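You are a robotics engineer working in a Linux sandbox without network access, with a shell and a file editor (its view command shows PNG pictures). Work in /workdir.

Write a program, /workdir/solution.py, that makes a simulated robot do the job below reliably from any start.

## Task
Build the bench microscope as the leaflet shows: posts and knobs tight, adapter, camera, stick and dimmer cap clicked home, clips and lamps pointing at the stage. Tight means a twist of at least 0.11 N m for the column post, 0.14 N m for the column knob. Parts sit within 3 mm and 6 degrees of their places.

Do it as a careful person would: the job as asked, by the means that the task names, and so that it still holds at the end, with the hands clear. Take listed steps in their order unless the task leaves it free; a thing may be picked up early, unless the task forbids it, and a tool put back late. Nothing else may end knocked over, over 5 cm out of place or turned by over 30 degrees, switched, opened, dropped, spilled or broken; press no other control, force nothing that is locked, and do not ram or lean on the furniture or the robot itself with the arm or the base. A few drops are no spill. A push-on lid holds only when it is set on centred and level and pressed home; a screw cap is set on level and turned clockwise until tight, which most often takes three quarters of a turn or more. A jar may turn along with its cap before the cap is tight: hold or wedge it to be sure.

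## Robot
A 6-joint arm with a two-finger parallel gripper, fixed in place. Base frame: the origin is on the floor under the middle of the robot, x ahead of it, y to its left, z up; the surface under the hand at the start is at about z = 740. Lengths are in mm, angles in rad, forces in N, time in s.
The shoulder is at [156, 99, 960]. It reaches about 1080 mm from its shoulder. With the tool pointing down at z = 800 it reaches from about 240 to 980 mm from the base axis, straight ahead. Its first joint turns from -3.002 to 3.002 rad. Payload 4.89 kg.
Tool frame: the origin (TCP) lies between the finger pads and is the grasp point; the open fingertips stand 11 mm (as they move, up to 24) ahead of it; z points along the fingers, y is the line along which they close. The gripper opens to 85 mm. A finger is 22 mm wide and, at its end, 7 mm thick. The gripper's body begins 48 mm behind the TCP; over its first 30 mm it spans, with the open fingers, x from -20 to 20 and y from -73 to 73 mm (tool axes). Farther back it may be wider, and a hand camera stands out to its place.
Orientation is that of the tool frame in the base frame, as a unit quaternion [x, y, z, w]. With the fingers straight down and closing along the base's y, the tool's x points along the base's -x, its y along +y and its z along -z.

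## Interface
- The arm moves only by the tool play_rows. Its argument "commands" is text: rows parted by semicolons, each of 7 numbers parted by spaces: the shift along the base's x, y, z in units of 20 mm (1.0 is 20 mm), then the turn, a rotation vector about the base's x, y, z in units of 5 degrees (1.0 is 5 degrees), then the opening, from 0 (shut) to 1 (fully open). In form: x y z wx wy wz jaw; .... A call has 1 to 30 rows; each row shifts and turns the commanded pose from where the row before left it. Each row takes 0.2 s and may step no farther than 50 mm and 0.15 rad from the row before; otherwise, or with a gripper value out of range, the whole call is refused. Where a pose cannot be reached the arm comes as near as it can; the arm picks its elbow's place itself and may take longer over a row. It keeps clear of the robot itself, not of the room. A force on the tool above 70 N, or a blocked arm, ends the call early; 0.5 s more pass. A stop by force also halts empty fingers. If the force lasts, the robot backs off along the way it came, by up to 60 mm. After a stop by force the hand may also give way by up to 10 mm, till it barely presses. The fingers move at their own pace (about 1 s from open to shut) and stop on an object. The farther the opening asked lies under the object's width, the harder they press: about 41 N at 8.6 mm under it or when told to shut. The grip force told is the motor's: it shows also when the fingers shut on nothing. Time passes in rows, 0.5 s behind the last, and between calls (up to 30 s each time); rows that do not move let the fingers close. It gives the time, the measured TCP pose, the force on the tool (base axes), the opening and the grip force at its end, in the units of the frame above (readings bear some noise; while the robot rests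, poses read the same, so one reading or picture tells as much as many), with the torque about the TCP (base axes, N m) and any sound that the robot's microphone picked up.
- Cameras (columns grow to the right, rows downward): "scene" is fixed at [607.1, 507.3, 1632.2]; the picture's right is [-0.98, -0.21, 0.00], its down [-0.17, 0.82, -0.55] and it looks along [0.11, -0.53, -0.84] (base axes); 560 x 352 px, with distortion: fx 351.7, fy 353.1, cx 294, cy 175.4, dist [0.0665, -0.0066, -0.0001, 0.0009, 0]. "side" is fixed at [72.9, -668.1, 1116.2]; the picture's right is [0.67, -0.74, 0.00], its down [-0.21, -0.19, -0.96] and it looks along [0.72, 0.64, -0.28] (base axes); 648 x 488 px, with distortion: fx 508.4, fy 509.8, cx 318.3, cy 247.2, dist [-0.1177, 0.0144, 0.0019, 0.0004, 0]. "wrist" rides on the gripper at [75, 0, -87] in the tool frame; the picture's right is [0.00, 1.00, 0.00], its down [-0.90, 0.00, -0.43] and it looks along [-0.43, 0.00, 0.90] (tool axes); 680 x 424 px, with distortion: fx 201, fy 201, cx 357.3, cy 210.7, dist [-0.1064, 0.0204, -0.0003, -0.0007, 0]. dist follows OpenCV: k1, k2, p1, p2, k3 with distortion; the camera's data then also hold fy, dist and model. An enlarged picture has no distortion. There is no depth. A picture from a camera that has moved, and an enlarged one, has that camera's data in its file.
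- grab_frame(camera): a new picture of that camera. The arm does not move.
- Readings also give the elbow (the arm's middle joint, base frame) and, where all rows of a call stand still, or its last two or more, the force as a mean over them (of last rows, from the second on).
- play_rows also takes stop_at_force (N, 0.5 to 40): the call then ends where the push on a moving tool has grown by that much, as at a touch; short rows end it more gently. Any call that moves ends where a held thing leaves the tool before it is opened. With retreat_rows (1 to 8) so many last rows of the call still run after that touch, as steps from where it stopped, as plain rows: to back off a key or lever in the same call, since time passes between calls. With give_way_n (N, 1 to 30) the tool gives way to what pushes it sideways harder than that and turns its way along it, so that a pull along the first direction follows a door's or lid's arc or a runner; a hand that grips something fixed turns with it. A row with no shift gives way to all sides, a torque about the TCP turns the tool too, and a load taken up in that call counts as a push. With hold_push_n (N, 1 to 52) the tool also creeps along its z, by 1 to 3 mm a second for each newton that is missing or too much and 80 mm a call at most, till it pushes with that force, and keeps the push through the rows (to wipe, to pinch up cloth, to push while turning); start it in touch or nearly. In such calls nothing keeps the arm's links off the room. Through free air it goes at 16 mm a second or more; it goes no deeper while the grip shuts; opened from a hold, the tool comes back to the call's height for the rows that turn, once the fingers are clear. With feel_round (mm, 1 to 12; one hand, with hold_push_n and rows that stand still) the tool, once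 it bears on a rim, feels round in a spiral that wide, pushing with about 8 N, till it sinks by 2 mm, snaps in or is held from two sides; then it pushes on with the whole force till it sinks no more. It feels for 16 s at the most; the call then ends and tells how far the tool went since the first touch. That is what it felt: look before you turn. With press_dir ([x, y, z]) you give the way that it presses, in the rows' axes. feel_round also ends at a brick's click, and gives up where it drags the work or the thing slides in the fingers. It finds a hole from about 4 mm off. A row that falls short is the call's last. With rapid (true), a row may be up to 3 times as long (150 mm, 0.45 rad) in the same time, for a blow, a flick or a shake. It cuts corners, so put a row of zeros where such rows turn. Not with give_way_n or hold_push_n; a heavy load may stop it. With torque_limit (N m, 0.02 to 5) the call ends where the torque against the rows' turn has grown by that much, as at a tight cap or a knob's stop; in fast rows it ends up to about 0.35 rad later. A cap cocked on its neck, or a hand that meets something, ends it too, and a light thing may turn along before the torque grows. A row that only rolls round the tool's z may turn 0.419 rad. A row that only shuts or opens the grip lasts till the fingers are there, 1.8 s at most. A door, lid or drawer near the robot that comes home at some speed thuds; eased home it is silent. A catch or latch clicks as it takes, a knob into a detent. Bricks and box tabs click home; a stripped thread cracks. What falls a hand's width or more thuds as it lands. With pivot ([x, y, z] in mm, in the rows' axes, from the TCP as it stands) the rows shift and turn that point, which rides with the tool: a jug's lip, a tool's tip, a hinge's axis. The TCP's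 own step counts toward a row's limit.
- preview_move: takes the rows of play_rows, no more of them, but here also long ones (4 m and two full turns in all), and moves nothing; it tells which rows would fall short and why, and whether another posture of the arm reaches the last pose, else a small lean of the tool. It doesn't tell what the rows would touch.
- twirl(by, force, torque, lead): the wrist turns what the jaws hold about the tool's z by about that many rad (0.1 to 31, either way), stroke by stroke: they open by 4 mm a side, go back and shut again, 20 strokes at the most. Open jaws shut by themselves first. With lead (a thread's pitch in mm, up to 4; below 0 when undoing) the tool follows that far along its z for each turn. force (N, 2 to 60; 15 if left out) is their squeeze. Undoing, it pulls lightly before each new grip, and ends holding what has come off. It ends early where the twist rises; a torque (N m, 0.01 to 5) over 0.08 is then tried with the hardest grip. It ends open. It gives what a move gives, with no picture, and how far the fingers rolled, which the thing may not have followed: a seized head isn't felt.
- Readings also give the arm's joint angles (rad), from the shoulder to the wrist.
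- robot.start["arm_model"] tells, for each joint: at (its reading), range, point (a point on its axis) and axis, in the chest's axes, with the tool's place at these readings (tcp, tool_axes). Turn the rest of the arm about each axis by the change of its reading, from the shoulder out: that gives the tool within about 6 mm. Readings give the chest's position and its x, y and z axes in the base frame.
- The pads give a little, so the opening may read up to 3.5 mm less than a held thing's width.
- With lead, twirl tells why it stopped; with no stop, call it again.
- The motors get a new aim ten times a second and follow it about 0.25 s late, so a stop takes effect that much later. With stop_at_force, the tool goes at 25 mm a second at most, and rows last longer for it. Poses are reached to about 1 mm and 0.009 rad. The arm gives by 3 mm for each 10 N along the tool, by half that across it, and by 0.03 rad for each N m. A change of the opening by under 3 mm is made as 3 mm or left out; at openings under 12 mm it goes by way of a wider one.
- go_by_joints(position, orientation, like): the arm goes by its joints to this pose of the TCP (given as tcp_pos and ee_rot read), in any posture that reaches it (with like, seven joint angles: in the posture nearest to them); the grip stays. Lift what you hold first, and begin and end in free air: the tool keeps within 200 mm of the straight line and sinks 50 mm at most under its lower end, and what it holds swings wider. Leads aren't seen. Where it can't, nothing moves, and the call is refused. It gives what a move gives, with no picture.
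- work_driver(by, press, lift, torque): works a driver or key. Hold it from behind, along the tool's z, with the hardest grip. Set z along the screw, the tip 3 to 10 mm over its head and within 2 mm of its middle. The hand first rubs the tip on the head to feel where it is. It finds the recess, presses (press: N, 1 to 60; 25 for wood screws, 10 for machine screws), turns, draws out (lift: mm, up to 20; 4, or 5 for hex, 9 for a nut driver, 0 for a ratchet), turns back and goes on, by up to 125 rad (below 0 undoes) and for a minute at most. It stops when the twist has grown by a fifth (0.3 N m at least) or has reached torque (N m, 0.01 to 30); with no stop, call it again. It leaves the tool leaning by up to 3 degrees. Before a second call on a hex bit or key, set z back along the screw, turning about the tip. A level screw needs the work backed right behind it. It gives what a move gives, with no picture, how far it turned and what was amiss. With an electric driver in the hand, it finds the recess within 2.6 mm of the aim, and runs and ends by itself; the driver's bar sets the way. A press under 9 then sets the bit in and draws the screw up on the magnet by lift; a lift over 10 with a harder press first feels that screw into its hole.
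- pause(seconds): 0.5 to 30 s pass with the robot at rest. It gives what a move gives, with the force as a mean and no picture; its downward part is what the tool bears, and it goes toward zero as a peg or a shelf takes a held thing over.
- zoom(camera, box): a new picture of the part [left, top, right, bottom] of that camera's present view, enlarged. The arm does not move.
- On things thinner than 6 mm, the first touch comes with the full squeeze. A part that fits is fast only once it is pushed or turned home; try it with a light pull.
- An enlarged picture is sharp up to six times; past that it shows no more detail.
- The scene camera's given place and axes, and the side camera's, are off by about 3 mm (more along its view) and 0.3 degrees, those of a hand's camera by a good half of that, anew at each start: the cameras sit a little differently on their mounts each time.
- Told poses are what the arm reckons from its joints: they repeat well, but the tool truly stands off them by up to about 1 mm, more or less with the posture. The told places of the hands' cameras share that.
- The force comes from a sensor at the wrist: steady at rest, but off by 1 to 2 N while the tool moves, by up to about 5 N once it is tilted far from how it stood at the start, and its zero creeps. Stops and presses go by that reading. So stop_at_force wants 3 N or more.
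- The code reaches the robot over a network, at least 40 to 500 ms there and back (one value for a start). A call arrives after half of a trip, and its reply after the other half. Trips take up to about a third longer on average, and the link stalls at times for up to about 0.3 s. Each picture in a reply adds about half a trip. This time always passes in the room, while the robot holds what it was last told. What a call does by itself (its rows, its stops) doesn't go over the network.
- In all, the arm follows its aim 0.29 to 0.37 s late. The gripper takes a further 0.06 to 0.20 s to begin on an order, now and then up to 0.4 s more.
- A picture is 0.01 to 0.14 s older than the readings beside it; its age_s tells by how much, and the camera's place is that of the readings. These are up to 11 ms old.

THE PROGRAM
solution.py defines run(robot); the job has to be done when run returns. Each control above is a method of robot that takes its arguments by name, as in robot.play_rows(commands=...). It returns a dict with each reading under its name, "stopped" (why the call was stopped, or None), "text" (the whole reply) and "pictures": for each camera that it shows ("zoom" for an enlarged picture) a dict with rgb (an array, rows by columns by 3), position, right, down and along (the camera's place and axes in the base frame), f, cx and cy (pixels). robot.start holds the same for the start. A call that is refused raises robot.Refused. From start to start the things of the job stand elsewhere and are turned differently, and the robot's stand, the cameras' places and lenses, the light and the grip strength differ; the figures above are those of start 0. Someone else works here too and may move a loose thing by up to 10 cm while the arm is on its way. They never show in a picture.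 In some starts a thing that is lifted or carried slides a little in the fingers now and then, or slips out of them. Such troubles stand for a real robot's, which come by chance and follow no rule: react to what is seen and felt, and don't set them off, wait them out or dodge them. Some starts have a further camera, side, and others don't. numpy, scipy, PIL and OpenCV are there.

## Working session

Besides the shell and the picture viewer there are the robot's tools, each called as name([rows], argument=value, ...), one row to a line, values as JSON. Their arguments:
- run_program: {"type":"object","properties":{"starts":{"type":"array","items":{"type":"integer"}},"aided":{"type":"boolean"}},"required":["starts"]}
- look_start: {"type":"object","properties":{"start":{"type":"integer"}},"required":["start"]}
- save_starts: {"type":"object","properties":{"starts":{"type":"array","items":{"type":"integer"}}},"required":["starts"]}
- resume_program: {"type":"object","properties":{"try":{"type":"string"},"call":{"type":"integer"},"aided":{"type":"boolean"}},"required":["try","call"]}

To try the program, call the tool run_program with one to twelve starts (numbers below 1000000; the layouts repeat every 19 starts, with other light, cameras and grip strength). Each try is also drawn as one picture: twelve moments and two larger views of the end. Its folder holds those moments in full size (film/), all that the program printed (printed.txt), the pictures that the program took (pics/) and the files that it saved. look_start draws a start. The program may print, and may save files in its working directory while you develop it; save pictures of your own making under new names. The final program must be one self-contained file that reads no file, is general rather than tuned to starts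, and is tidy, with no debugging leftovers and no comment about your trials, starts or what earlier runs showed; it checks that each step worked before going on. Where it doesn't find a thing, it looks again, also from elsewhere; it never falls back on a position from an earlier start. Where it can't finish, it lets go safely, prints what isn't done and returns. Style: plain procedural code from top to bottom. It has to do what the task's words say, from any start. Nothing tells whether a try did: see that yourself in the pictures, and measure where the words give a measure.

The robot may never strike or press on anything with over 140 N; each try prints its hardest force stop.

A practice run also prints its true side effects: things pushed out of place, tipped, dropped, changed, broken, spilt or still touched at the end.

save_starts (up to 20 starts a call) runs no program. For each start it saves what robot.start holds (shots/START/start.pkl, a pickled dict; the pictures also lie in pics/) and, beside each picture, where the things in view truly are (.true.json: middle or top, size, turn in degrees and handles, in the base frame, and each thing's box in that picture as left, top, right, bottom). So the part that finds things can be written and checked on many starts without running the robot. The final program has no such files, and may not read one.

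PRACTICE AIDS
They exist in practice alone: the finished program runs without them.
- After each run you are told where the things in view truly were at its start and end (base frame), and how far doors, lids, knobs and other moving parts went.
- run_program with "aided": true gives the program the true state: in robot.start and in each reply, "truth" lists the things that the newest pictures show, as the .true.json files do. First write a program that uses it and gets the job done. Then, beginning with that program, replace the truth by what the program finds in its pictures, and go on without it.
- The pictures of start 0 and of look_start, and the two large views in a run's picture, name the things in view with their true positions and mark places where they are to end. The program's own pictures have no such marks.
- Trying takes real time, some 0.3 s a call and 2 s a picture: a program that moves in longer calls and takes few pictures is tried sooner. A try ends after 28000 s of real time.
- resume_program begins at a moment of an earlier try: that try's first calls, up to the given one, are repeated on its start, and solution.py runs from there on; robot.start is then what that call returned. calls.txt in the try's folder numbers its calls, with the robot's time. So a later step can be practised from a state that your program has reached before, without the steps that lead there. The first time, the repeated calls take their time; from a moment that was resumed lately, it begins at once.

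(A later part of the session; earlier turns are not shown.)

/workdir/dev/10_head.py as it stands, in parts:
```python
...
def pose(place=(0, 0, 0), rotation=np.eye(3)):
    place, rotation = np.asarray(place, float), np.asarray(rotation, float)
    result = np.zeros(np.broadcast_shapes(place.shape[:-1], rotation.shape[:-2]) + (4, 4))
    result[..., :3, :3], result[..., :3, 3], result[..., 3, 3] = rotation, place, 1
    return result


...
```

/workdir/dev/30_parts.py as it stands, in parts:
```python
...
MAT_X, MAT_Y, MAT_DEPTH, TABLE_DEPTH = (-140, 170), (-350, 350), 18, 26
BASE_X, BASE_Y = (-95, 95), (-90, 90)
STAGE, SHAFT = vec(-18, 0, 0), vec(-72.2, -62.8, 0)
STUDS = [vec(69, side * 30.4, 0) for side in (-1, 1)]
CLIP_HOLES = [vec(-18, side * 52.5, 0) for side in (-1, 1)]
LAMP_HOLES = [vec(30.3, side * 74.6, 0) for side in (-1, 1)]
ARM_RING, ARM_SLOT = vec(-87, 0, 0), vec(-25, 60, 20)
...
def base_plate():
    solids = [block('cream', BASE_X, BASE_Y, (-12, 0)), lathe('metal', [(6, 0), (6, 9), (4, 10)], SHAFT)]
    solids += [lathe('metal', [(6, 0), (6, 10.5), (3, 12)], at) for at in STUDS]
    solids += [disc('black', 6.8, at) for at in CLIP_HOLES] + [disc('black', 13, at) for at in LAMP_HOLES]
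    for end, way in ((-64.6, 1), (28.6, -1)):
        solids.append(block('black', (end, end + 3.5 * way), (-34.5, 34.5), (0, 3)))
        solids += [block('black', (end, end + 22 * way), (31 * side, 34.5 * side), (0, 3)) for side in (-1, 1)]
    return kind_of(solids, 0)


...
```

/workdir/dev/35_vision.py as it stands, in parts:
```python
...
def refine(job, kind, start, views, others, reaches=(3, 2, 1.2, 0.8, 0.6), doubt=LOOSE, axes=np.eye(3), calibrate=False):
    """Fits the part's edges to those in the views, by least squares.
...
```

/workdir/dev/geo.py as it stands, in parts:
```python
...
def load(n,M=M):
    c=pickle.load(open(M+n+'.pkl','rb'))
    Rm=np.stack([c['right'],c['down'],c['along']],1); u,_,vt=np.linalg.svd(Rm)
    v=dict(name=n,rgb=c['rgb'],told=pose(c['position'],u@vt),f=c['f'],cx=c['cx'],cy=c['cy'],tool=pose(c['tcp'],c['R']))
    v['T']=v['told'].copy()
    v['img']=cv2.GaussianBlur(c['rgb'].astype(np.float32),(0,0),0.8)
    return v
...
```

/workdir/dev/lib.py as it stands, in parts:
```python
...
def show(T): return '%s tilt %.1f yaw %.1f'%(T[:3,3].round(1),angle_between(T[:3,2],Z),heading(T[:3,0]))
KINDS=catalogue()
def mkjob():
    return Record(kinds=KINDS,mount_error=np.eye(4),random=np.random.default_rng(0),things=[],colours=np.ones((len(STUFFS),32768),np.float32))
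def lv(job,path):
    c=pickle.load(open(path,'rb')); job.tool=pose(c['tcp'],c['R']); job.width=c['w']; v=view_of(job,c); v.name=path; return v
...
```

```bash
cd /workdir; cd dev; for f in lib.py t1.py t2.py t3.py x1.py e0.py e1.py x0.py; do echo "#### $f"; cat $f; done
```

```text
#### lib.py
import pickle,sys,time,glob,os
for _f in sorted(glob.glob('/workdir/dev/[0-9][0-9]_*.py')): exec(compile(open(_f).read(),_f,'exec'))
import mont
def show(T): return '%s tilt %.1f yaw %.1f'%(T[:3,3].round(1),angle_between(T[:3,2],Z),heading(T[:3,0]))
KINDS=catalogue()
def mkjob():
    return Record(kinds=KINDS,mount_error=np.eye(4),random=np.random.default_rng(0),things=[],colours=np.ones((len(STUFFS),32768),np.float32))
def lv(job,path):
    c=pickle.load(open(path,'rb')); job.tool=pose(c['tcp'],c['R']); job.width=c['w']; v=view_of(job,c); v.name=path; return v
def draw(v,things,centre=None,half=150,scale=2,gamma=0.7):
    im=cv2.resize(v.image[:,:,::-1],None,fx=scale,fy=scale,interpolation=cv2.INTER_CUBIC); im=(255*(im/255.)**gamma).astype(np.uint8)
    for t in things:
        uv=(project(v,apply(t.pose,outline(t.kind,apply(inverse(t.pose),v.pose[:3,3]),500)[:,:3]))[0]+0.5)*scale-0.5
        for a in uv:
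            if abs(a).max()<5000: cv2.circle(im,(int(a[0]*16),int(a[1]*16)),9,(255,0,255),-1,cv2.LINE_AA,4)
    if centre is not None:
        c=(project(v,centre)[0]*scale).clip(-500,3000).astype(int)
        im=cv2.copyMakeBorder(im,1000,3000,1000,3000,0)[c[1]+1000-half:c[1]+1000+half,c[0]+1000-half:c[0]+1000+half].copy()
    return im
NAMES={'small monitor':'monitor','mount adapter':'adapter'}
COUNT={k:(2 if k in('spacer tube','column knob','side lamp','column post','stage clip') else 1) for k in KINDS if k!='base'}
def layout(i,which='lr'):
    job=mkjob(); job.base,job.mount_error=pickle.load(open('/workdir/dev/cal.pkl','rb'))[i]
    job.truth=pickle.load(open(f'/workdir/data/{i}/truth.pkl','rb'))[1]
    job.views=[lv(job,f'/workdir/data/{i}/{c}{k}.pkl') for k in range(8) for c in which]
    P=grid(job.base[:3,3]+vec(15,0,-18),140,330,8); P=P[np.abs(P[:,1]-job.base[1,3])>100]; px=[]
    for v in job.views:
        uv=project(v,P[in_sight(v,P,[])])[0].astype(int); px.append(v.image[uv[:,1],uv[:,0]])
    job.mat=np.median(np.vstack(px),0); job.colours=colour_table(job.mat); job.things=[Record(kind=KINDS['base'],pose=job.base)]
    return job
def versus(job,f):
    ts=[t for t in job.truth if NAMES.get(t['name'],t['name'])==f.kind.name]
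    if not ts: return None
    c=apply(f.pose,f.kind.middle); t=min(ts,key=lambda t:np.linalg.norm(c-t['centre']))
    tl=angle_between(f.pose[:3,2],Z)
    return np.linalg.norm(c-t['centre']),abs(tl-t['tilt']) if f.kind.name!='spacer tube' else min(abs(tl-t['tilt']),abs(180-tl-t['tilt']))
#### t1.py
from lib import *
out={}
for i in range(19):
    job=mkjob(); B,th,_=pickle.load(open(f'../data/{i}/truth.pkl','rb')); t=time.time()
    vs=[lv(job,f) for f in sorted(glob.glob(f'../data/{i}/c?.pkl'))+[f'../data/{i}/s{k}.pkl' for k in (1,2,5,6)]]
    r=refine(job,KINDS['base'],pose(B),vs,[],(8,6,4,3,2,1.2,0.8,0.6),calibrate=True)
    print(i,len(vs),show(r.pose),(r.pose[:3,3]-B).round(1),job.mount_error[:3,3].round(1),np.degrees(Rotation.from_matrix(job.mount_error[:3,:3]).as_rotvec()).round(2),round(r.edges,2),round(time.time()-t,2))
    out[i]=(r.pose,job.mount_error)
pickle.dump(out,open('cal.pkl','wb'))
#### t2.py
from lib import *
cal=pickle.load(open('cal.pkl','rb'))
def joint(job,vs,T,kind,freef):
    H=job.mount_error.copy(); fs=0.; sc=np.zeros(2); sh=np.zeros((len(vs),3)); f0=[v.f for v in vs]
    for it in range(7):
        R=[];D=[];W=[]
        for k,v in enumerate(vs):
            v.pose=v.told@H; v.f=f0[k]*(1+fs)
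            s=outline(kind,apply(inverse(T),v.pose[:3,3]),400).copy(); s=s[s[:,2]>-1]; s[:,:2]*=1+sc; s=s[in_sight(v,apply(T,s[:,:3]),[])]
            if len(s)<10: continue
            J,d,c,sg=edge_equations(v,kind,T,s,2.0 if it<3 else 1,np.zeros(6),sh[k])
            seen=apply(inverse(v.pose),apply(T,s[:,:3]))
            A=np.zeros((len(d),15+3*len(vs))); A[:,:12]=J; A[:,12]=np.sum(-J[:,6:8]*seen[:,:2],1); A[:,13:15]=J[:,:2]*s[:,:2]; A[:,15+3*k:18+3*k]=-J[:,:3]
            R.append(A);D.append(d);W.append(0.05*c/sg**2/(1+(d/(1 if it<3 else 0.5))**2)**2)
        A,d,w=np.vstack(R),np.concatenate(D),np.concatenate(W); pr=np.r_[np.full(12,1e-3),1e-3 if freef else 1e12,1e-3,1e-3,np.full(3*len(vs),0.35**-2)]
        N=A.T@(A*w[:,None])+np.diag(pr); x=np.linalg.solve(N,A.T@(w*d)-pr*np.r_[np.zeros(15),sh.ravel()])
        T=nudged(T,x[:3],Rotation.from_rotvec(x[3:6]).as_matrix(),kind.middle); H=H@pose(x[6:9],Rotation.from_rotvec(x[9:12]).as_matrix()); fs+=x[12]; sc+=x[13:15]; sh+=x[15:].reshape(-1,3)
    for v,f in zip(vs,f0): v.f=f
    sd=np.sqrt(np.diag(np.linalg.inv(N)))
    print(show(T),H[:3,3].round(1),np.degrees(Rotation.from_matrix(H[:3,:3]).as_rotvec()).round(2),'f%% %.2f +- %.2f'%(100*fs,100*sd[12]),'scale',(100*sc).round(2),(100*sd[13:15]).round(2),sh.std(0).round(2))
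for fr in (0,1):
  for i in range(0,19,3):
    job=mkjob(); T,job.mount_error=cal[i]
    joint(job,[lv(job,f) for f in sorted(glob.glob(f'../data/{i}/[clrs]?.pkl'))],T,KINDS['base'],fr)
#### t3.py
from lib import *
res={}
for i in map(int,sys.argv[1:]):
    job=layout(i); t0=time.time(); line=[]
    for name,n in COUNT.items():
        kind=KINDS[name]; t=time.time()
        fits=search(job,kind,job.base[:3,3]+vec(40,15,0),230,430,job.views,job.things,kind.rests if name!='column post' else kind.rests[:1])
        got=[]
        for f in fits:
            if not any(np.linalg.norm(apply(f.pose,kind.key.middle)-apply(g.pose,kind.key.middle))<12 or overlap(f,g) for g in got): got.append(f)
        s=''
        for k,f in enumerate(got[:n+1]):
            e=versus(job,f); s+=' %s%.2f(%.2f)%s'%('|' if k==n else '',f.quality,f.colour,'' if e is None or k==n and e[0]>15 else '' if e[0]<3 and e[1]<6 else '!![%.0f,%.0f]'%e)
        line.append('%s%s%s'%(name.split()[-1],s,' MISSING' if len(got)<n else '')); job.things+=got[:n]
    print(i,'%.0fs'%(time.time()-t0),'; '.join(line),flush=True)
    pickle.dump([(t.kind.name,t.pose) for t in job.things],open(f'/tmp/found{i}.pkl','wb'))
#### x1.py
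import pickle, os, time
def note(job,r):
    job.tool=pose(r['tcp_pos'],Rotation.from_quat(r['ee_rot']).as_matrix()); job.reply=r; job.width=r['gripper_width']
    return r
def rows_for(job,path,jaw):
    rows=[];last=job.aim
    for T in path:
        d=T[:3,3]-last[:3,3]; w=Rotation.from_matrix(T[:3,:3]@last[:3,:3].T).as_rotvec()
        n=max(1,math.ceil(max(np.linalg.norm(d)/48,np.linalg.norm(w)/0.145)))
        rows+=[' '.join('%.4f'%v for v in [*(d/n/20),*(np.degrees(w)/n/5),jaw/85])]*n
        last=T
    return rows
def follow(job,path,**kw):
    rows=rows_for(job,path,job.jaw)
    for k in range(0,len(rows),30):
        r=note(job,job.robot.play_rows(commands='; '.join(rows[k:k+30]),**kw))
        if r['stopped']: print('STOP',r['text']); job.aim=job.tool; return r
    job.aim=path[-1]
    if np.linalg.norm(job.aim[:3,3]-job.tool[:3,3])>3: print('short',job.aim[:3,3],r['text']); job.aim=job.tool
    return r
def swing(job,T):
    a,b=joints_for(job.arm,job.aim)[0],joints_for(job.arm,T)[0]
    d=np.linalg.norm(T[:3,3]-job.aim[:3,3]); n=max(1,math.ceil(max(d/42,abs((b-a)[5]-(b-a)[0])/0.13,np.radians(angle_between(T[:3,2],job.aim[:3,2]))/0.12)))
    t=np.arange(1,n+1)[:,None]/n
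    path=arm_points(job.arm,a+(b-a)*t)[-1]; path[:,:3,3]=job.aim[:3,3]+(T[:3,3]-job.aim[:3,3])*t
    return follow(job,path)
def campose(c):
    u,_,vt=np.linalg.svd(np.stack([c['right'],c['down'],c['along']],1)); return pose(c['position'],u@vt)
def rawpix(job,P):
    c=job.lens; q=apply(inverse(job.tool@job.mount),np.atleast_2d(P))
    return cv2.projectPoints(q,np.zeros(3),np.zeros(3),np.array([[c['f'],0,c['cx']],[0,c['fy'],c['cy']],[0,0,1.]]),np.array(c['dist'],float))[0][:,0]
def snap(job,P,times,name):
    u,v=rawpix(job,P)[0]; w,h=340/times,212/times
    u=np.clip(u,w,680-w); v=np.clip(v,h,424-h)
    r=job.robot.zoom(camera='wrist',box=[int(u-w),int(v-h),int(u+w),int(v+h)])
    pic=r['pictures']['zoom']; pic['tcp']=job.tool[:3,3]; pic['R']=job.tool[:3,:3]; pic['w']=job.width
    os.makedirs('my',exist_ok=True); pickle.dump(pic,open('my/%s.pkl'%name,'wb'))
    return pic
def setup(robot):
    job=Record(robot=robot,arm=read_arm(robot.start),jaw=85,lens=robot.start['pictures']['wrist']); note(job,robot.start); job.aim=job.tool
    job.mount=inverse(job.tool)@campose(job.lens)
    return job
def viewpose(job,P,dist,yaw,pitch):
    R=turn(Z,yaw)@turn(Y,-pitch)@DOWN
    return pose(P-dist*(R@job.mount[:3,2])-R@job.mount[:3,3],R)
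#### e0.py
def P(job,tag,r=None):
    r=r or job.reply
    print(tag,'t',r['t'],'p',r['tcp_pos'],'F',r['ft_force'],'T',r['wrist_torque'],'w',r['gripper_width'],r['gripper_force'],'|',(r['stopped'] or '')[:70],'|',[ (k,v) for k,v in r.items() if k not in KNOWN and not k.startswith('stopped')],file=LOG,flush=True)
LOG=open('log.txt','w')
KNOWN={'mean force','stopped','text','t','tcp_pos','ee_rot','ft_force','wrist_torque','gripper_width','gripper_force','joint angles','elbow','chest position','chest axes',"joints allow a turn about the tool's z of",'pictures','truth'}
def rows(job,T,n,**kw):
    d=T[:3,3]-job.aim[:3,3]; w=Rotation.from_matrix(T[:3,:3]@job.aim[:3,:3].T).as_rotvec()
    row=' '.join('%.4f'%v for v in [*(d/n/20),*(np.degrees(w)/n/5),job.jaw/85])
    r=note(job,job.robot.play_rows(commands='; '.join([row]*n),**kw))
    job.aim=job.tool if r['stopped'] or 'hold_push_n' in kw else T
    return r
def jaw(job,w,n=1):
    job.jaw=w; return rows(job,job.aim,n)
def top(p,yaw=0,pitch=0): return pose(p,turn(Z,yaw)@turn(Y,-pitch)@DOWN)
def pick(job,T,w,up=60,zs=900,close=0):
    job.jaw=w
    A=shifted(T,-up*T[:3,2]); 
    rows(job,pose((*job.aim[:2,3],max(zs,job.aim[2,3])),job.aim[:3,:3]),max(1,math.ceil(abs(zs-job.aim[2,3])/40)))
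    swing(job,pose((*A[:2,3],max(zs,A[2,3])),A[:3,:3])); follow(job,[A]); P(job,'above',rows(job,T,6)); P(job,'grip',jaw(job,close))
    print('err',(job.tool[:3,3]-T[:3,3]).round(1),file=LOG)
    P(job,'lift',rows(job,shifted(T,(0,0,40)),4))
def carry(job,T,zs):
    follow(job,[pose((*job.aim[:2,3],zs),job.aim[:3,:3])]); swing(job,pose((*T[:2,3],zs),T[:3,:3])); follow(job,[T]); rows(job,T,2); P(job,'over'); print('err',(job.tool[:3,3]-T[:3,3]).round(1),file=LOG)
def side(job,P_,name,times=6):
    c=job.robot.start['pictures']['side']; q=apply(inverse(campose(c)),vec(*P_)); u,v=q[:2]/q[2]*c['f']+vec(c['cx'],c['cy']); w,h=324/times,244/times
    job.robot.zoom(camera='side',box=[int(u-w),int(v-h),int(u+w),int(v+h)])
B=pose((719.46,-72.43,766),turn(Z,-0.1))
def at(x,y,z): return apply(B,vec(x,y,z))
#### e1.py
def shot(job,name,P_,half):
    c=job.robot.start['pictures']['side']; q=apply(inverse(campose(c)),P_); u,v=q[:2]/q[2]*c['f']+vec(c['cx'],c['cy']); h=half*c['f']/q[2]; w=h*648/488
    pic=job.robot.zoom(camera='side',box=[int(u-w),int(v-h),int(u+w),int(v+h)])['pictures']['zoom']
    pic['tcp']=job.tool[:3,3]; pic['R']=job.tool[:3,:3]; pic['w']=job.width; pickle.dump(pic,open('my/%s.pkl'%name,'wb'))
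def display(job,name,T,w,ahead,half):
    pick(job,T,w,zs=900); snap(job,job.tool[:3,3]+ahead*job.tool[:3,2],2.5,name+'_hand')
    back=job.aim; up=pose((*back[:2,3],1000),back[:3,:3]); follow(job,[up])
    C=campose(job.robot.start['pictures']['side'])
    for k,(yaw,tip) in enumerate([(0,0),(90,0),(45,-35)]):
        z=turn(C[:3,0],tip)@C[:3,1]; x=turn(z,yaw)@unit(np.cross(C[:3,0],z)); R=np.stack([x,np.cross(z,x),z],1)
        for d in range(330,900,20):
            c=C[:3,3]+d*C[:3,2]; S=pose(c-ahead*z,R)
            if not joints_for(job.arm,S)[1]: S=S@pose((0,0,0),turn(Z,180))
            if joints_for(job.arm,S)[1]: break
        swing(job,S); rows(job,S,2); shot(job,'%s_%d'%(name,k),c,half)
    swing(job,up); follow(job,[shifted(T,(0,0,20))]); P(job,'back',rows(job,T,8,stop_at_force=6)); jaw(job,w)
def run(robot):
    job=setup(robot); os.makedirs('my',exist_ok=True)
    if robot.start['pictures']['side']['position'][0]<0:
        display(job,'lens',top((639,-196,748+52+22)),65,30,55); return
    display(job,'stick',top((624,-376.9,800.5)),35,30,35)
    display(job,'cam',top((592.4,-234.8,790),17),70,20,40)
    display(job,'adapter',top((754.3,-376.6,775)),55,15,30)
    display(job,'ring',top((754.4,-220,792)),78,25,35)
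    display(job,'lamp',top((879.6,-299,827),65),35,42,48)
    display(job,'monitor',top((846.7,-232.3,832),90),32,45,50)
    display(job,'arm',top((810.9,91.7,776),0.9),55,10,70)
    display(job,'knob',top((742.5,220.8,785)),50,25,25)
    display(job,'post',top((855.1,205.75,830),90),40,30,60)
    rows(job,shifted(job.aim,(0,0,120)),4)
#### x0.py
import numpy as np, cv2, math, time, pickle, os
from scipy.spatial.transform import Rotation as Rot
S={}
def A(*a): return np.array(a,float)
def rz(d): return Rot.from_euler('z',d,degrees=True).as_matrix()
def ry(d): return Rot.from_euler('y',d,degrees=True).as_matrix()
def rx(d): return Rot.from_euler('x',d,degrees=True).as_matrix()
DOWN=np.diag([-1.,1,-1])
def note(r):
    if 'tcp_pos' in r:
        S['p']=np.array(r['tcp_pos']); S['R']=Rot.from_quat(r['ee_rot']).as_matrix(); S['r']=r
    return r
def brief(r):
    return {k:v for k,v in r.items() if k not in('pictures','text','truth','chest position','chest axes','elbow')}
def move(p,R=None,jaw=None,step=40,ang=0.13,**kw):
    robot=S['robot']
    if jaw is not None: S['jaw']=jaw
    if R is None: R=S['R']
    d=np.array(p,float)-S['p']; w=Rot.from_matrix(R@S['R'].T).as_rotvec()
    n=max(1,int(math.ceil(max(np.linalg.norm(d)/step,np.linalg.norm(w)/ang))))
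    row=' '.join('%.4f'%v for v in [*(d/n/20),*(np.degrees(w)/n/5),S['jaw']/85])
    while n>0:
        k=min(n,30); n-=k
        r=note(robot.play_rows(commands='; '.join([row]*k),**kw))
        if r['stopped']: break
    return r
CAM=A(75,0,-87); CA=A(-0.43,0,0.9029)
def view(target,dist,yaw=0,pitch=0):
    R=rz(yaw)@ry(-pitch)@DOWN
    p=np.array(target)-dist*(R@CA)-R@CAM
    return p,R
def zoomat(cam,P,times):
    pic=S['pics'][cam]
def setup(robot):
    S['robot']=robot; note(robot.start); S['jaw']=85
def camnow():
    R=S['R']; w=S['robot'].start['pictures']['wrist']
    c=dict(w); c['position']=S['p']+R@CAM; c['right']=R@A(0,1,0); c['along']=R@CA; c['down']=np.cross(c['along'],c['right'])
    return c
def proj(c,P):
    P=np.atleast_2d(P)-c['position']
    z=P@c['along']; x=P@c['right']/z; y=P@c['down']/z
    if 'dist' in c:
        k1,k2,p1,p2,k3=c['dist']; r2=x*x+y*y; g=1+k1*r2+k2*r2*r2+k3*r2**3
        x,y=x*g+2*p1*x*y+p2*(r2+2*x*x), y*g+p1*(r2+2*y*y)+2*p2*x*y
    return np.stack([c['f']*x+c['cx'],c.get('fy',c['f'])*y+c['cy']],1)
def hit(c,uv,z):
    K=np.array([[c['f'],0,c['cx']],[0,c.get('fy',c['f']),c['cy']],[0,0,1]])
    n=cv2.undistortPoints(np.array(uv,float).reshape(-1,1,2),K,np.array(c.get('dist',[0]*5),float))[:,0]
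    d=n[:,:1]*c['right']+n[:,1:]*c['down']+c['along']
    return c['position']+d*((z-c['position'][2])/d[:,2:])
def snap(P,times,name=None):
    u,v=proj(camnow(),P)[0]; w,h=340/times,212/times
    r=S['robot'].zoom(camera='wrist',box=[int(u-w),int(v-h),int(u+w),int(v+h)])
    pic=r['pictures']['zoom']; pic['tcp']=S['p'].copy(); pic['R']=S['R'].copy(); pic['target']=np.array(P)
    if name:
        os.makedirs('my',exist_ok=True)
        pickle.dump(pic,open('my/%s.pkl'%name,'wb')); cv2.imwrite('my/%s.png'%name,pic['rgb'][:,:,::-1])
    return pic
```

View /workdir/start0/pics/000_scene.png

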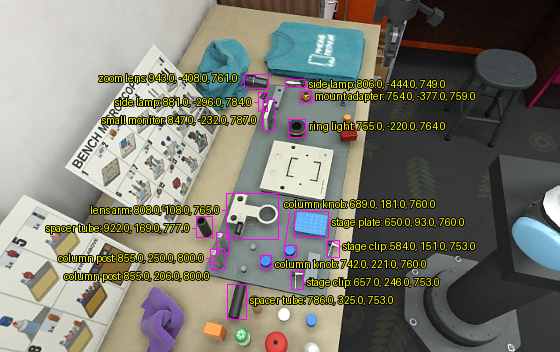

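```bash
cd /workdir; ls start0 start0/pics shots/0 shots/0/pics data/0 runs; cat shots/0/pics/*scene*.true.json | head -c 5000
```

```text
data/0:
c0.pkl
c1.pkl
c2.pkl
c3.pkl
l0.pkl
l1.pkl
l2.pkl
l3.pkl
l4.pkl
l5.pkl
l6.pkl
l7.pkl
over.pkl
r0.pkl
r1.pkl
r2.pkl
r3.pkl
r4.pkl
r5.pkl
r6.pkl
r7.pkl
s0.pkl
s1.pkl
s2.pkl
s3.pkl
s4.pkl
s5.pkl
s6.pkl
s7.pkl
truth.pkl

runs:
002_start0
003_start0
004_start0
005_start0
006_start1
006_start2
006_start3
006_start4
007_start10
007_start11
007_start12
007_start5
007_start6
007_start7
007_start8
007_start9
008_start13
008_start14
008_start15
008_start16
008_start17
008_start18
008_start19
009_start0
010_start0
011_start0
011_start4

shots/0:
pics
start.pkl

shots/0/pics:
000_scene.json
000_scene.png
000_scene.true.json
000_side.json
000_side.png
000_side.true.json
000_wrist.json
000_wrist.png
000_wrist.true.json

start0:
pics

start0/pics:
000_scene.json
000_scene.png
000_side.json
000_side.png
000_wrist.json
000_wrist.png
{"time_s": 0.0, "things": [{"name": "stage plate", "centre": [650.0, 93.0, 760.0], "size": [60.0, 84.0, 8.0], "yaw": -88.0, "tilt": 0, "foot_top_z": [756.0, 764.0], "box": [294, 211, 328, 237]}, {"name": "stage clip", "centre": [657.0, 246.0, 753.0], "size": [42.0, 13.0, 31.0], "yaw": 101.0, "tilt": 90, "foot_top_z": [745.0, 761.0], "box": [291, 271, 303, 289]}, {"name": "spacer tube", "centre": [786.0, 325.0, 753.0], "size": [26.0, 26.0, 74.0], "yaw": 3.0, "tilt": 90, "foot_top_z": [735.0, 771.0], "box": [227, 284, 246, 319]}, {"name": "stage clip", "centre": [584.0, 151.0, 753.0], "size": [42.0, 13.0, 31.0], "yaw": 80.0, "tilt": 90, "foot_top_z": [745.0, 761.0], "box": [327, 240, 339, 257]}, {"name": "spacer tube", "centre": [922.0, 169.0, 777.0], "size": [26.0, 26.0, 74.0], "yaw": 171.0, "tilt": 0, "foot_top_z":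 [740.0, 814.0], "box": [196, 216, 212, 237]}, {"name": "lens arm", "centre": [808.0, 108.0, 765.0], "size": [122.0, 132.0, 34.0], "yaw": -90.0, "tilt": 0, "foot_top_z": [748.0, 782.0], "box": [226, 193, 278, 239]}, {"name": "ring light", "centre": [755.0, -220.0, 764.0], "size": [58.0, 58.0, 32.0], "yaw": -90.0, "tilt": 0, "foot_top_z": [748.0, 780.0], "box": [288, 119, 305, 137]}, {"name": "zoom lens", "centre": [943.0, -408.0, 761.0], "size": [42.0, 42.0, 84.0], "yaw": -96.0, "tilt": 83, "foot_top_z": [727.0, 795.0], "box": [244, 74, 268, 88]}, {"name": "small monitor", "centre": [847.0, -232.0, 787.0], "size": [80.0, 12.0, 78.0], "yaw": -90.0, "tilt": 0, "foot_top_z": [748.0, 826.0], "box": [263, 99, 274, 130]}, {"name": "side lamp", "centre": [881.0, -296.0, 784.0], "size": [31.0, 18.0, 72.0], "yaw": 65.0, "tilt": 0, "foot_top_z": [748.0, 820.0], "box": [258, 92, 267, 111]}, {"name": "side lamp", "centre": [806.0, -444.0, 749.0], "size": [31.0, 18.0, 72.0], "yaw": -81.0, "tilt": 92, "foot_top_z": [739.0, 759.0], "box": [285, 79, 305, 87]}, {"name": "column post", "centre": [855.0, 250.0, 800.0], "size": [16.0, 16.0, 105.0], "yaw": 180.0, "tilt": 0, "foot_top_z": [748.0, 853.0], "box": [210, 249, 224, 269]}, {"name": "column post", "centre": [855.0, 206.0, 800.0], "size": [16.0, 16.0, 105.0], "yaw": 180.0, "tilt": 0, "foot_top_z": [748.0, 853.0], "box": [216, 232, 229, 253]}, {"name": "column knob", "centre": [742.0, 221.0, 760.0], "size": [28.0, 28.0, 24.0], "yaw": -92.0, "tilt": 0, "foot_top_z": [748.0, 771.0], "box": [260, 255, 271, 268]}, {"name": "column knob", "centre": [689.0, 181.0, 760.0], "size": [28.0, 28.0, 24.0], "yaw": 120.0, "tilt": 0, "foot_top_z": [748.0, 771.0], "box": [284, 245, 296, 256]}, {"name": "mount adapter", "centre": [754.0, -377.0, 759.0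], "size": [34.0, 34.0, 22.0], "yaw": 180.0, "tilt": 0, "foot_top_z": [748.0, 770.0], "box": [300, 91, 311, 102]}]}
```

```bash
cd /workdir/dev; export OMP_NUM_THREADS=1 OPENBLAS_NUM_THREADS=1
python - <<'E'
import re
s=open('30_parts.py').read()
s=s.replace("BASE_X, BASE_Y = (-95, 95), (-90, 90)","BASE_X, BASE_Y = (-94, 94), (-89, 89)")
s=s.replace("STAGE, SHAFT = vec(-18, 0, 0), vec(-72.2, -62.8, 0)","STAGE, SHAFT = vec(-18, 0, 0), vec(-71.4, -62.1, 0)")
s=s.replace("vec(69, side * 30.4, 0)","vec(68.2, side * 30, 0)").replace("vec(-18, side * 52.5, 0)","vec(-18, side * 52, 0)").replace("vec(30.3, side * 74.6, 0)","vec(30, side * 74, 0)")
s=s.replace("((-64.6, 1), (28.6, -1))","((-64, 1), (28.2, -1))").replace("(-34.5, 34.5), (0, 3)","(-34.1, 34.1), (0, 3)").replace("(31 * side, 34.5 * side)","(30.7 * side, 34.1 * side)")
open('30_parts.py','w').write(s)
E
cat > t1.py <<'E'
from lib import *
out={}
for i in range(19):
    job=mkjob(); B,th,_=pickle.load(open(f'../data/{i}/truth.pkl','rb')); t=time.time()
    vs=[lv(job,f) for f in sorted(glob.glob(f'../data/{i}/[clr]?.pkl'))]
    r=refine(job,KINDS['base'],pose(B),vs,[],(8,6,4,3,2,1.2,0.8,0.6),calibrate=True)
    print(i,len(vs),show(r.pose),(r.pose[:3,3]-B).round(1),job.mount_error[:3,3].round(1),np.degrees(Rotation.from_matrix(job.mount_error[:3,:3]).as_rotvec()).round(2),round(r.edges,2),round(time.time()-t,2))
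    out[i]=(r.pose,job.mount_error)
pickle.dump(out,open('cal.pkl','wb'))
E
python t1.py; ls ../runs/004_start0/my | head -80; cat mont.py
```

```text
0 20 [719.2 -71.4 766.2] tilt 0.1 yaw 0.0 [-0.3  1.   0.2] [-1.3 -0.9  0.8] [-0.18 -0.01 -0.08] 0.8 0.22
1 20 [619.9 -72.2 766.6] tilt 0.1 yaw -0.0 [0.4 0.2 0.6] [ 1.1  1.3 -1.2] [-0.01  0.02  0.05] 0.81 0.19
2 20 [719.3  28.4 766.4] tilt 0.0 yaw 0.0 [-0.2  0.8  0.4] [ 2.3 -0.2 -0.3] [-0.35  0.08 -0.09] 0.84 0.19
3 20 [620.4  28.6 766.1] tilt 0.1 yaw 0.0 [0.9 1.  0.1] [ 0.1  3.  -6.4] [-0.09 -0.13 -0.17] 0.78 0.2
4 20 [619.6 -22.8 766.3] tilt 0.1 yaw -0.1 [ 0.1 -0.4  0.3] [-0.6 -1.9 -1.1] [-0.27 -0.11  0.25] 0.81 0.18
5 20 [670.5  27.4 766.7] tilt 0.1 yaw -0.0 [ 1.  -0.2  0.7] [ 0.5  2.3 -0.5] [-0.07 -0.19  0.04] 0.75 0.19
6 20 [769.1 -72.1 766.1] tilt 0.0 yaw -0.0 [-0.4  0.3  0.1] [ 0.4 -1.   4.4] [-0.11 -0.2   0.19] 0.84 0.2
7 20 [620.1  27.7 766.4] tilt 0.0 yaw -0.1 [0.6 0.1 0.4] [ 0.2  1.2 -3.6] [-0.02  0.01  0.06] 0.81 0.21
8 20 [668.4 -72.  766.3] tilt 0.1 yaw -0.1 [-1.1  0.4  0.3] [ 1.2 -1.9  2.5] [-0.22  0.16  0.38] 0.78 0.2
9 20 [620.3 -23.1 766.2] tilt 0.1 yaw -0.0 [ 0.8 -0.7  0.2] [-0.1  0.9  4.2] [ 0.05  0.18 -0.01] 0.79 0.23
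10 20 [720.5 -73.5 766.5] tilt 0.1 yaw -0.1 [ 1.  -1.1  0.5] [-2.4 -0.  -2.8] [ 0.14  0.17 -0.25] 0.79 0.22
11 20 [620.7 -21.8 766. ] tilt 0.0 yaw -0.0 [ 1.2  0.6 -0. ] [ 1.8  0.1 -1.7] [-0.12  0.09 -0.18] 0.82 0.23
12 20 [ 670.  -122.5  766. ] tilt 0.0 yaw -0.1 [ 0.5 -0.1  0. ] [-1.   2.3  1.7] [0.02 0.03 0.22] 0.78 0.2
13 20 [569.2 -71.6 766.2] tilt 0.0 yaw 0.0 [-0.3  0.8  0.2] [-0.8 -1.1  0.4] [-0.06  0.04  0.07] 0.77 0.21
14 20 [769.  -72.6 766.3] tilt 0.1 yaw -0.0 [-0.5 -0.2  0.3] [-1.   0.5  0.9] [-0.15  0.05  0.17] 0.8 0.2
15 20 [720.2  27.7 766.6] tilt 0.0 yaw -0.0 [0.7 0.1 0.6] [ 1.2 -2.1  1.3] [ 0.   -0.06 -0.03] 0.78 0.19
16 20 [619.9 -72.8 766.3] tilt 0.1 yaw -0.1 [ 0.4 -0.4  0.3] [ 0.1  2.3 -1.2] [ 0.02  0.03 -0.03] 0.82 0.19
17 20 [ 569.2 -121.2  766.9] tilt 0.1 yaw 0.1 [-0.3  1.2  0.9] [0.3 0.6 0.9] [-0.09  0.08  0.3 ] 0.66 0.2
18 20 [ 669.5 -122.1  766.5] tilt 0.0 yaw 0.0 [-0.   0.3  0.5] [ 0.5  0.6 -1.2] [-0.07 -0.12  0.11] 0.79 0.21
adapter_0.pkl
adapter_0.png
adapter_1.pkl
adapter_1.png
adapter_2.pkl
adapter_2.png
arm_0.pkl
arm_0.png
arm_1.pkl
arm_1.png
arm_2.pkl
arm_2.png
base_0.pkl
base_0.png
base_1.pkl
base_1.png
base_2.pkl
base_2.png
cam_0.pkl
cam_0.png
cam_1.pkl
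cam_1.png
cam_2.pkl
cam_2.png
cap_0.pkl
cap_0.png
cap_1.pkl
cap_1.png
cap_2.pkl
cap_2.png
clipA_0.pkl
clipA_0.png
clipA_1.pkl
clipA_1.png
clipA_2.pkl
clipA_2.png
clipB_0.pkl
clipB_0.png
clipB_1.pkl
clipB_1.png
clipB_2.pkl
clipB_2.png
cliphold_0.pkl
cliphold_0.png
cliphold_1.pkl
cliphold_1.png
cliphold_2.pkl
cliphold_2.png
knob_0.pkl
knob_0.png
knob_1.pkl
knob_1.png
knob_2.pkl
knob_2.png
lampL_0.pkl
lampL_0.png
lampL_1.pkl
lampL_1.png
lampL_2.pkl
lampL_2.png
lamp_0.pkl
lamp_0.png
lamp_1.pkl
lamp_1.png
lamp_2.pkl
lamp_2.png
lamphold_0.pkl
lamphold_0.png
lamphold_1.pkl
lamphold_1.png
lamphold_2.pkl
lamphold_2.png
lens_0.pkl
lens_0.png
lens_1.pkl
lens_1.png
lens_2.pkl
lens_2.png
monitor_0.pkl
monitor_0.png
import sys, cv2, numpy as np
def mont(files,out,cols=3,scale=1.0,label=True):
    ims=[cv2.imread(f) if isinstance(f,str) else f for f in files]
    h=max(i.shape[0] for i in ims); w=max(i.shape[1] for i in ims)
    o=[]
    for f,i in zip(files,ims):
        c=np.zeros((h,w,3),np.uint8); c[:i.shape[0],:i.shape[1]]=i
        if scale!=1: c=cv2.resize(c,None,fx=scale,fy=scale,interpolation=cv2.INTER_AREA)
        if label and isinstance(f,str): cv2.putText(c,f.split('/')[-1][:-4],(3,14),0,0.5,(0,255,255),1)
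        o.append(c)
    while len(o)%cols: o.append(np.zeros_like(o[0]))
    cv2.imwrite(out,np.vstack([np.hstack(o[k:k+cols]) for k in range(0,len(o),cols)]))
if __name__=='__main__':
    mont(sys.argv[4:],sys.argv[1],int(sys.argv[2]),float(sys.argv[3]))
```

```bash
cd /workdir; ls runs/004_start0/my | grep png | tr '\n' ' '; echo; ls runs/002_start0 runs/002_start0/* runs/003_start0/* | head -120 | tr '\n' ' '; ls pics | head -30; ls runs/011_start0/my | tr '\n' ' '
```

```text
adapter_0.png adapter_1.png adapter_2.png arm_0.png arm_1.png arm_2.png base_0.png base_1.png base_2.png cam_0.png cam_1.png cam_2.png cap_0.png cap_1.png cap_2.png clipA_0.png clipA_1.png clipA_2.png clipB_0.png clipB_1.png clipB_2.png cliphold_0.png cliphold_1.png cliphold_2.png knob_0.png knob_1.png knob_2.png lampL_0.png lampL_1.png lampL_2.png lamp_0.png lamp_1.png lamp_2.png lamphold_0.png lamphold_1.png lamphold_2.png lens_0.png lens_1.png lens_2.png monitor_0.png monitor_1.png monitor_2.png plate_0.png plate_1.png plate_2.png post_0.png post_1.png post_2.png ring_0.png ring_1.png ring_2.png shaft_0.png shaft_1.png shaft_2.png stick_0.png stick_1.png stick_2.png stud_0.png stud_1.png stud_2.png tubeL_0.png tubeL_1.png tubeL_2.png tube_0.png tube_1.png tube_2.png 
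runs/002_start0/calls.txt runs/002_start0/film.png runs/002_start0/printed.txt runs/002_start0/solution.py runs/003_start0/calls.txt runs/003_start0/film.png runs/003_start0/printed.txt runs/003_start0/solution.py  runs/002_start0: calls.txt film film.png pics printed.txt solution.py  runs/002_start0/film: 00_0s.png 01_0s.png 02_0s.png 03_0s.png 04_0s.png 05_0s.png 06_3s.png 07_3s.png 08_3s.png 09_3s.png 10_3s.png 11_3s.png  runs/002_start0/pics: 000_scene.json 000_scene.png 000_side.json 000_side.png 000_wrist.json 000_wrist.png 001_zoom.json 001_zoom.png 002_zoom.json 002_zoom.png 003_zoom.json 003_zoom.png 004_zoom.json 004_zoom.png 005_zoom.json 005_zoom.png 006_zoom.json 006_zoom.png 007_zoom.json 007_zoom.png  runs/003_start0/film: 00_0s.png 01_0s.png 02_0s.png 03_5s.png 04_5s.png 05_5s.png 06_5s.png 07_5s.png 08_5s.png 09_8s.png 10_8s.png 11_8s.png  runs/003_start0/pics: 000_scene.json 000_scene.png 000_side.json 000_side.png 000_wrist.json 000_wrist.png 002_wrist.json 002_wrist.png 003_zoom.json 003_zoom.png 004_zoom.json 004_zoom.png 005_zoom.json 005_zoom.png 006_zoom.json 006_zoom.png 007_zoom.json 007_zoom.png 009_zoom.json 009_zoom.png 010_zoom.json 010_zoom.png 011_zoom.json 011_zoom.png 012_zoom.json 012_zoom.png 013_zoom.json 013_zoom.png adapter_0.pkl adapter_1.pkl adapter_2.pkl adapter_hand.pkl arm_0.pkl arm_1.pkl arm_2.pkl arm_hand.pkl cam_0.pkl cam_1.pkl cam_2.pkl cam_hand.pkl knob_0.pkl knob_1.pkl knob_2.pkl knob_hand.pkl lamp_0.pkl lamp_1.pkl lamp_2.pkl lamp_hand.pkl monitor_0.pkl monitor_1.pkl monitor_2.pkl monitor_hand.pkl post_0.pkl post_1.pkl post_2.pkl post_hand.pkl ring_0.pkl ring_1.pkl ring_2.pkl ring_hand.pkl stick_0.pkl stick_1.pkl stick_2.pkl stick_hand.pkl 
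```

```bash
cd /workdir; python dev/mont.py /tmp/m.png 3 0.75 runs/003_start0/pics/00[3-7]_zoom.png runs/003_start0/pics/009_zoom.png runs/003_start0/pics/01[0-2]_zoom.png && echo ok
```

```text
ok
```

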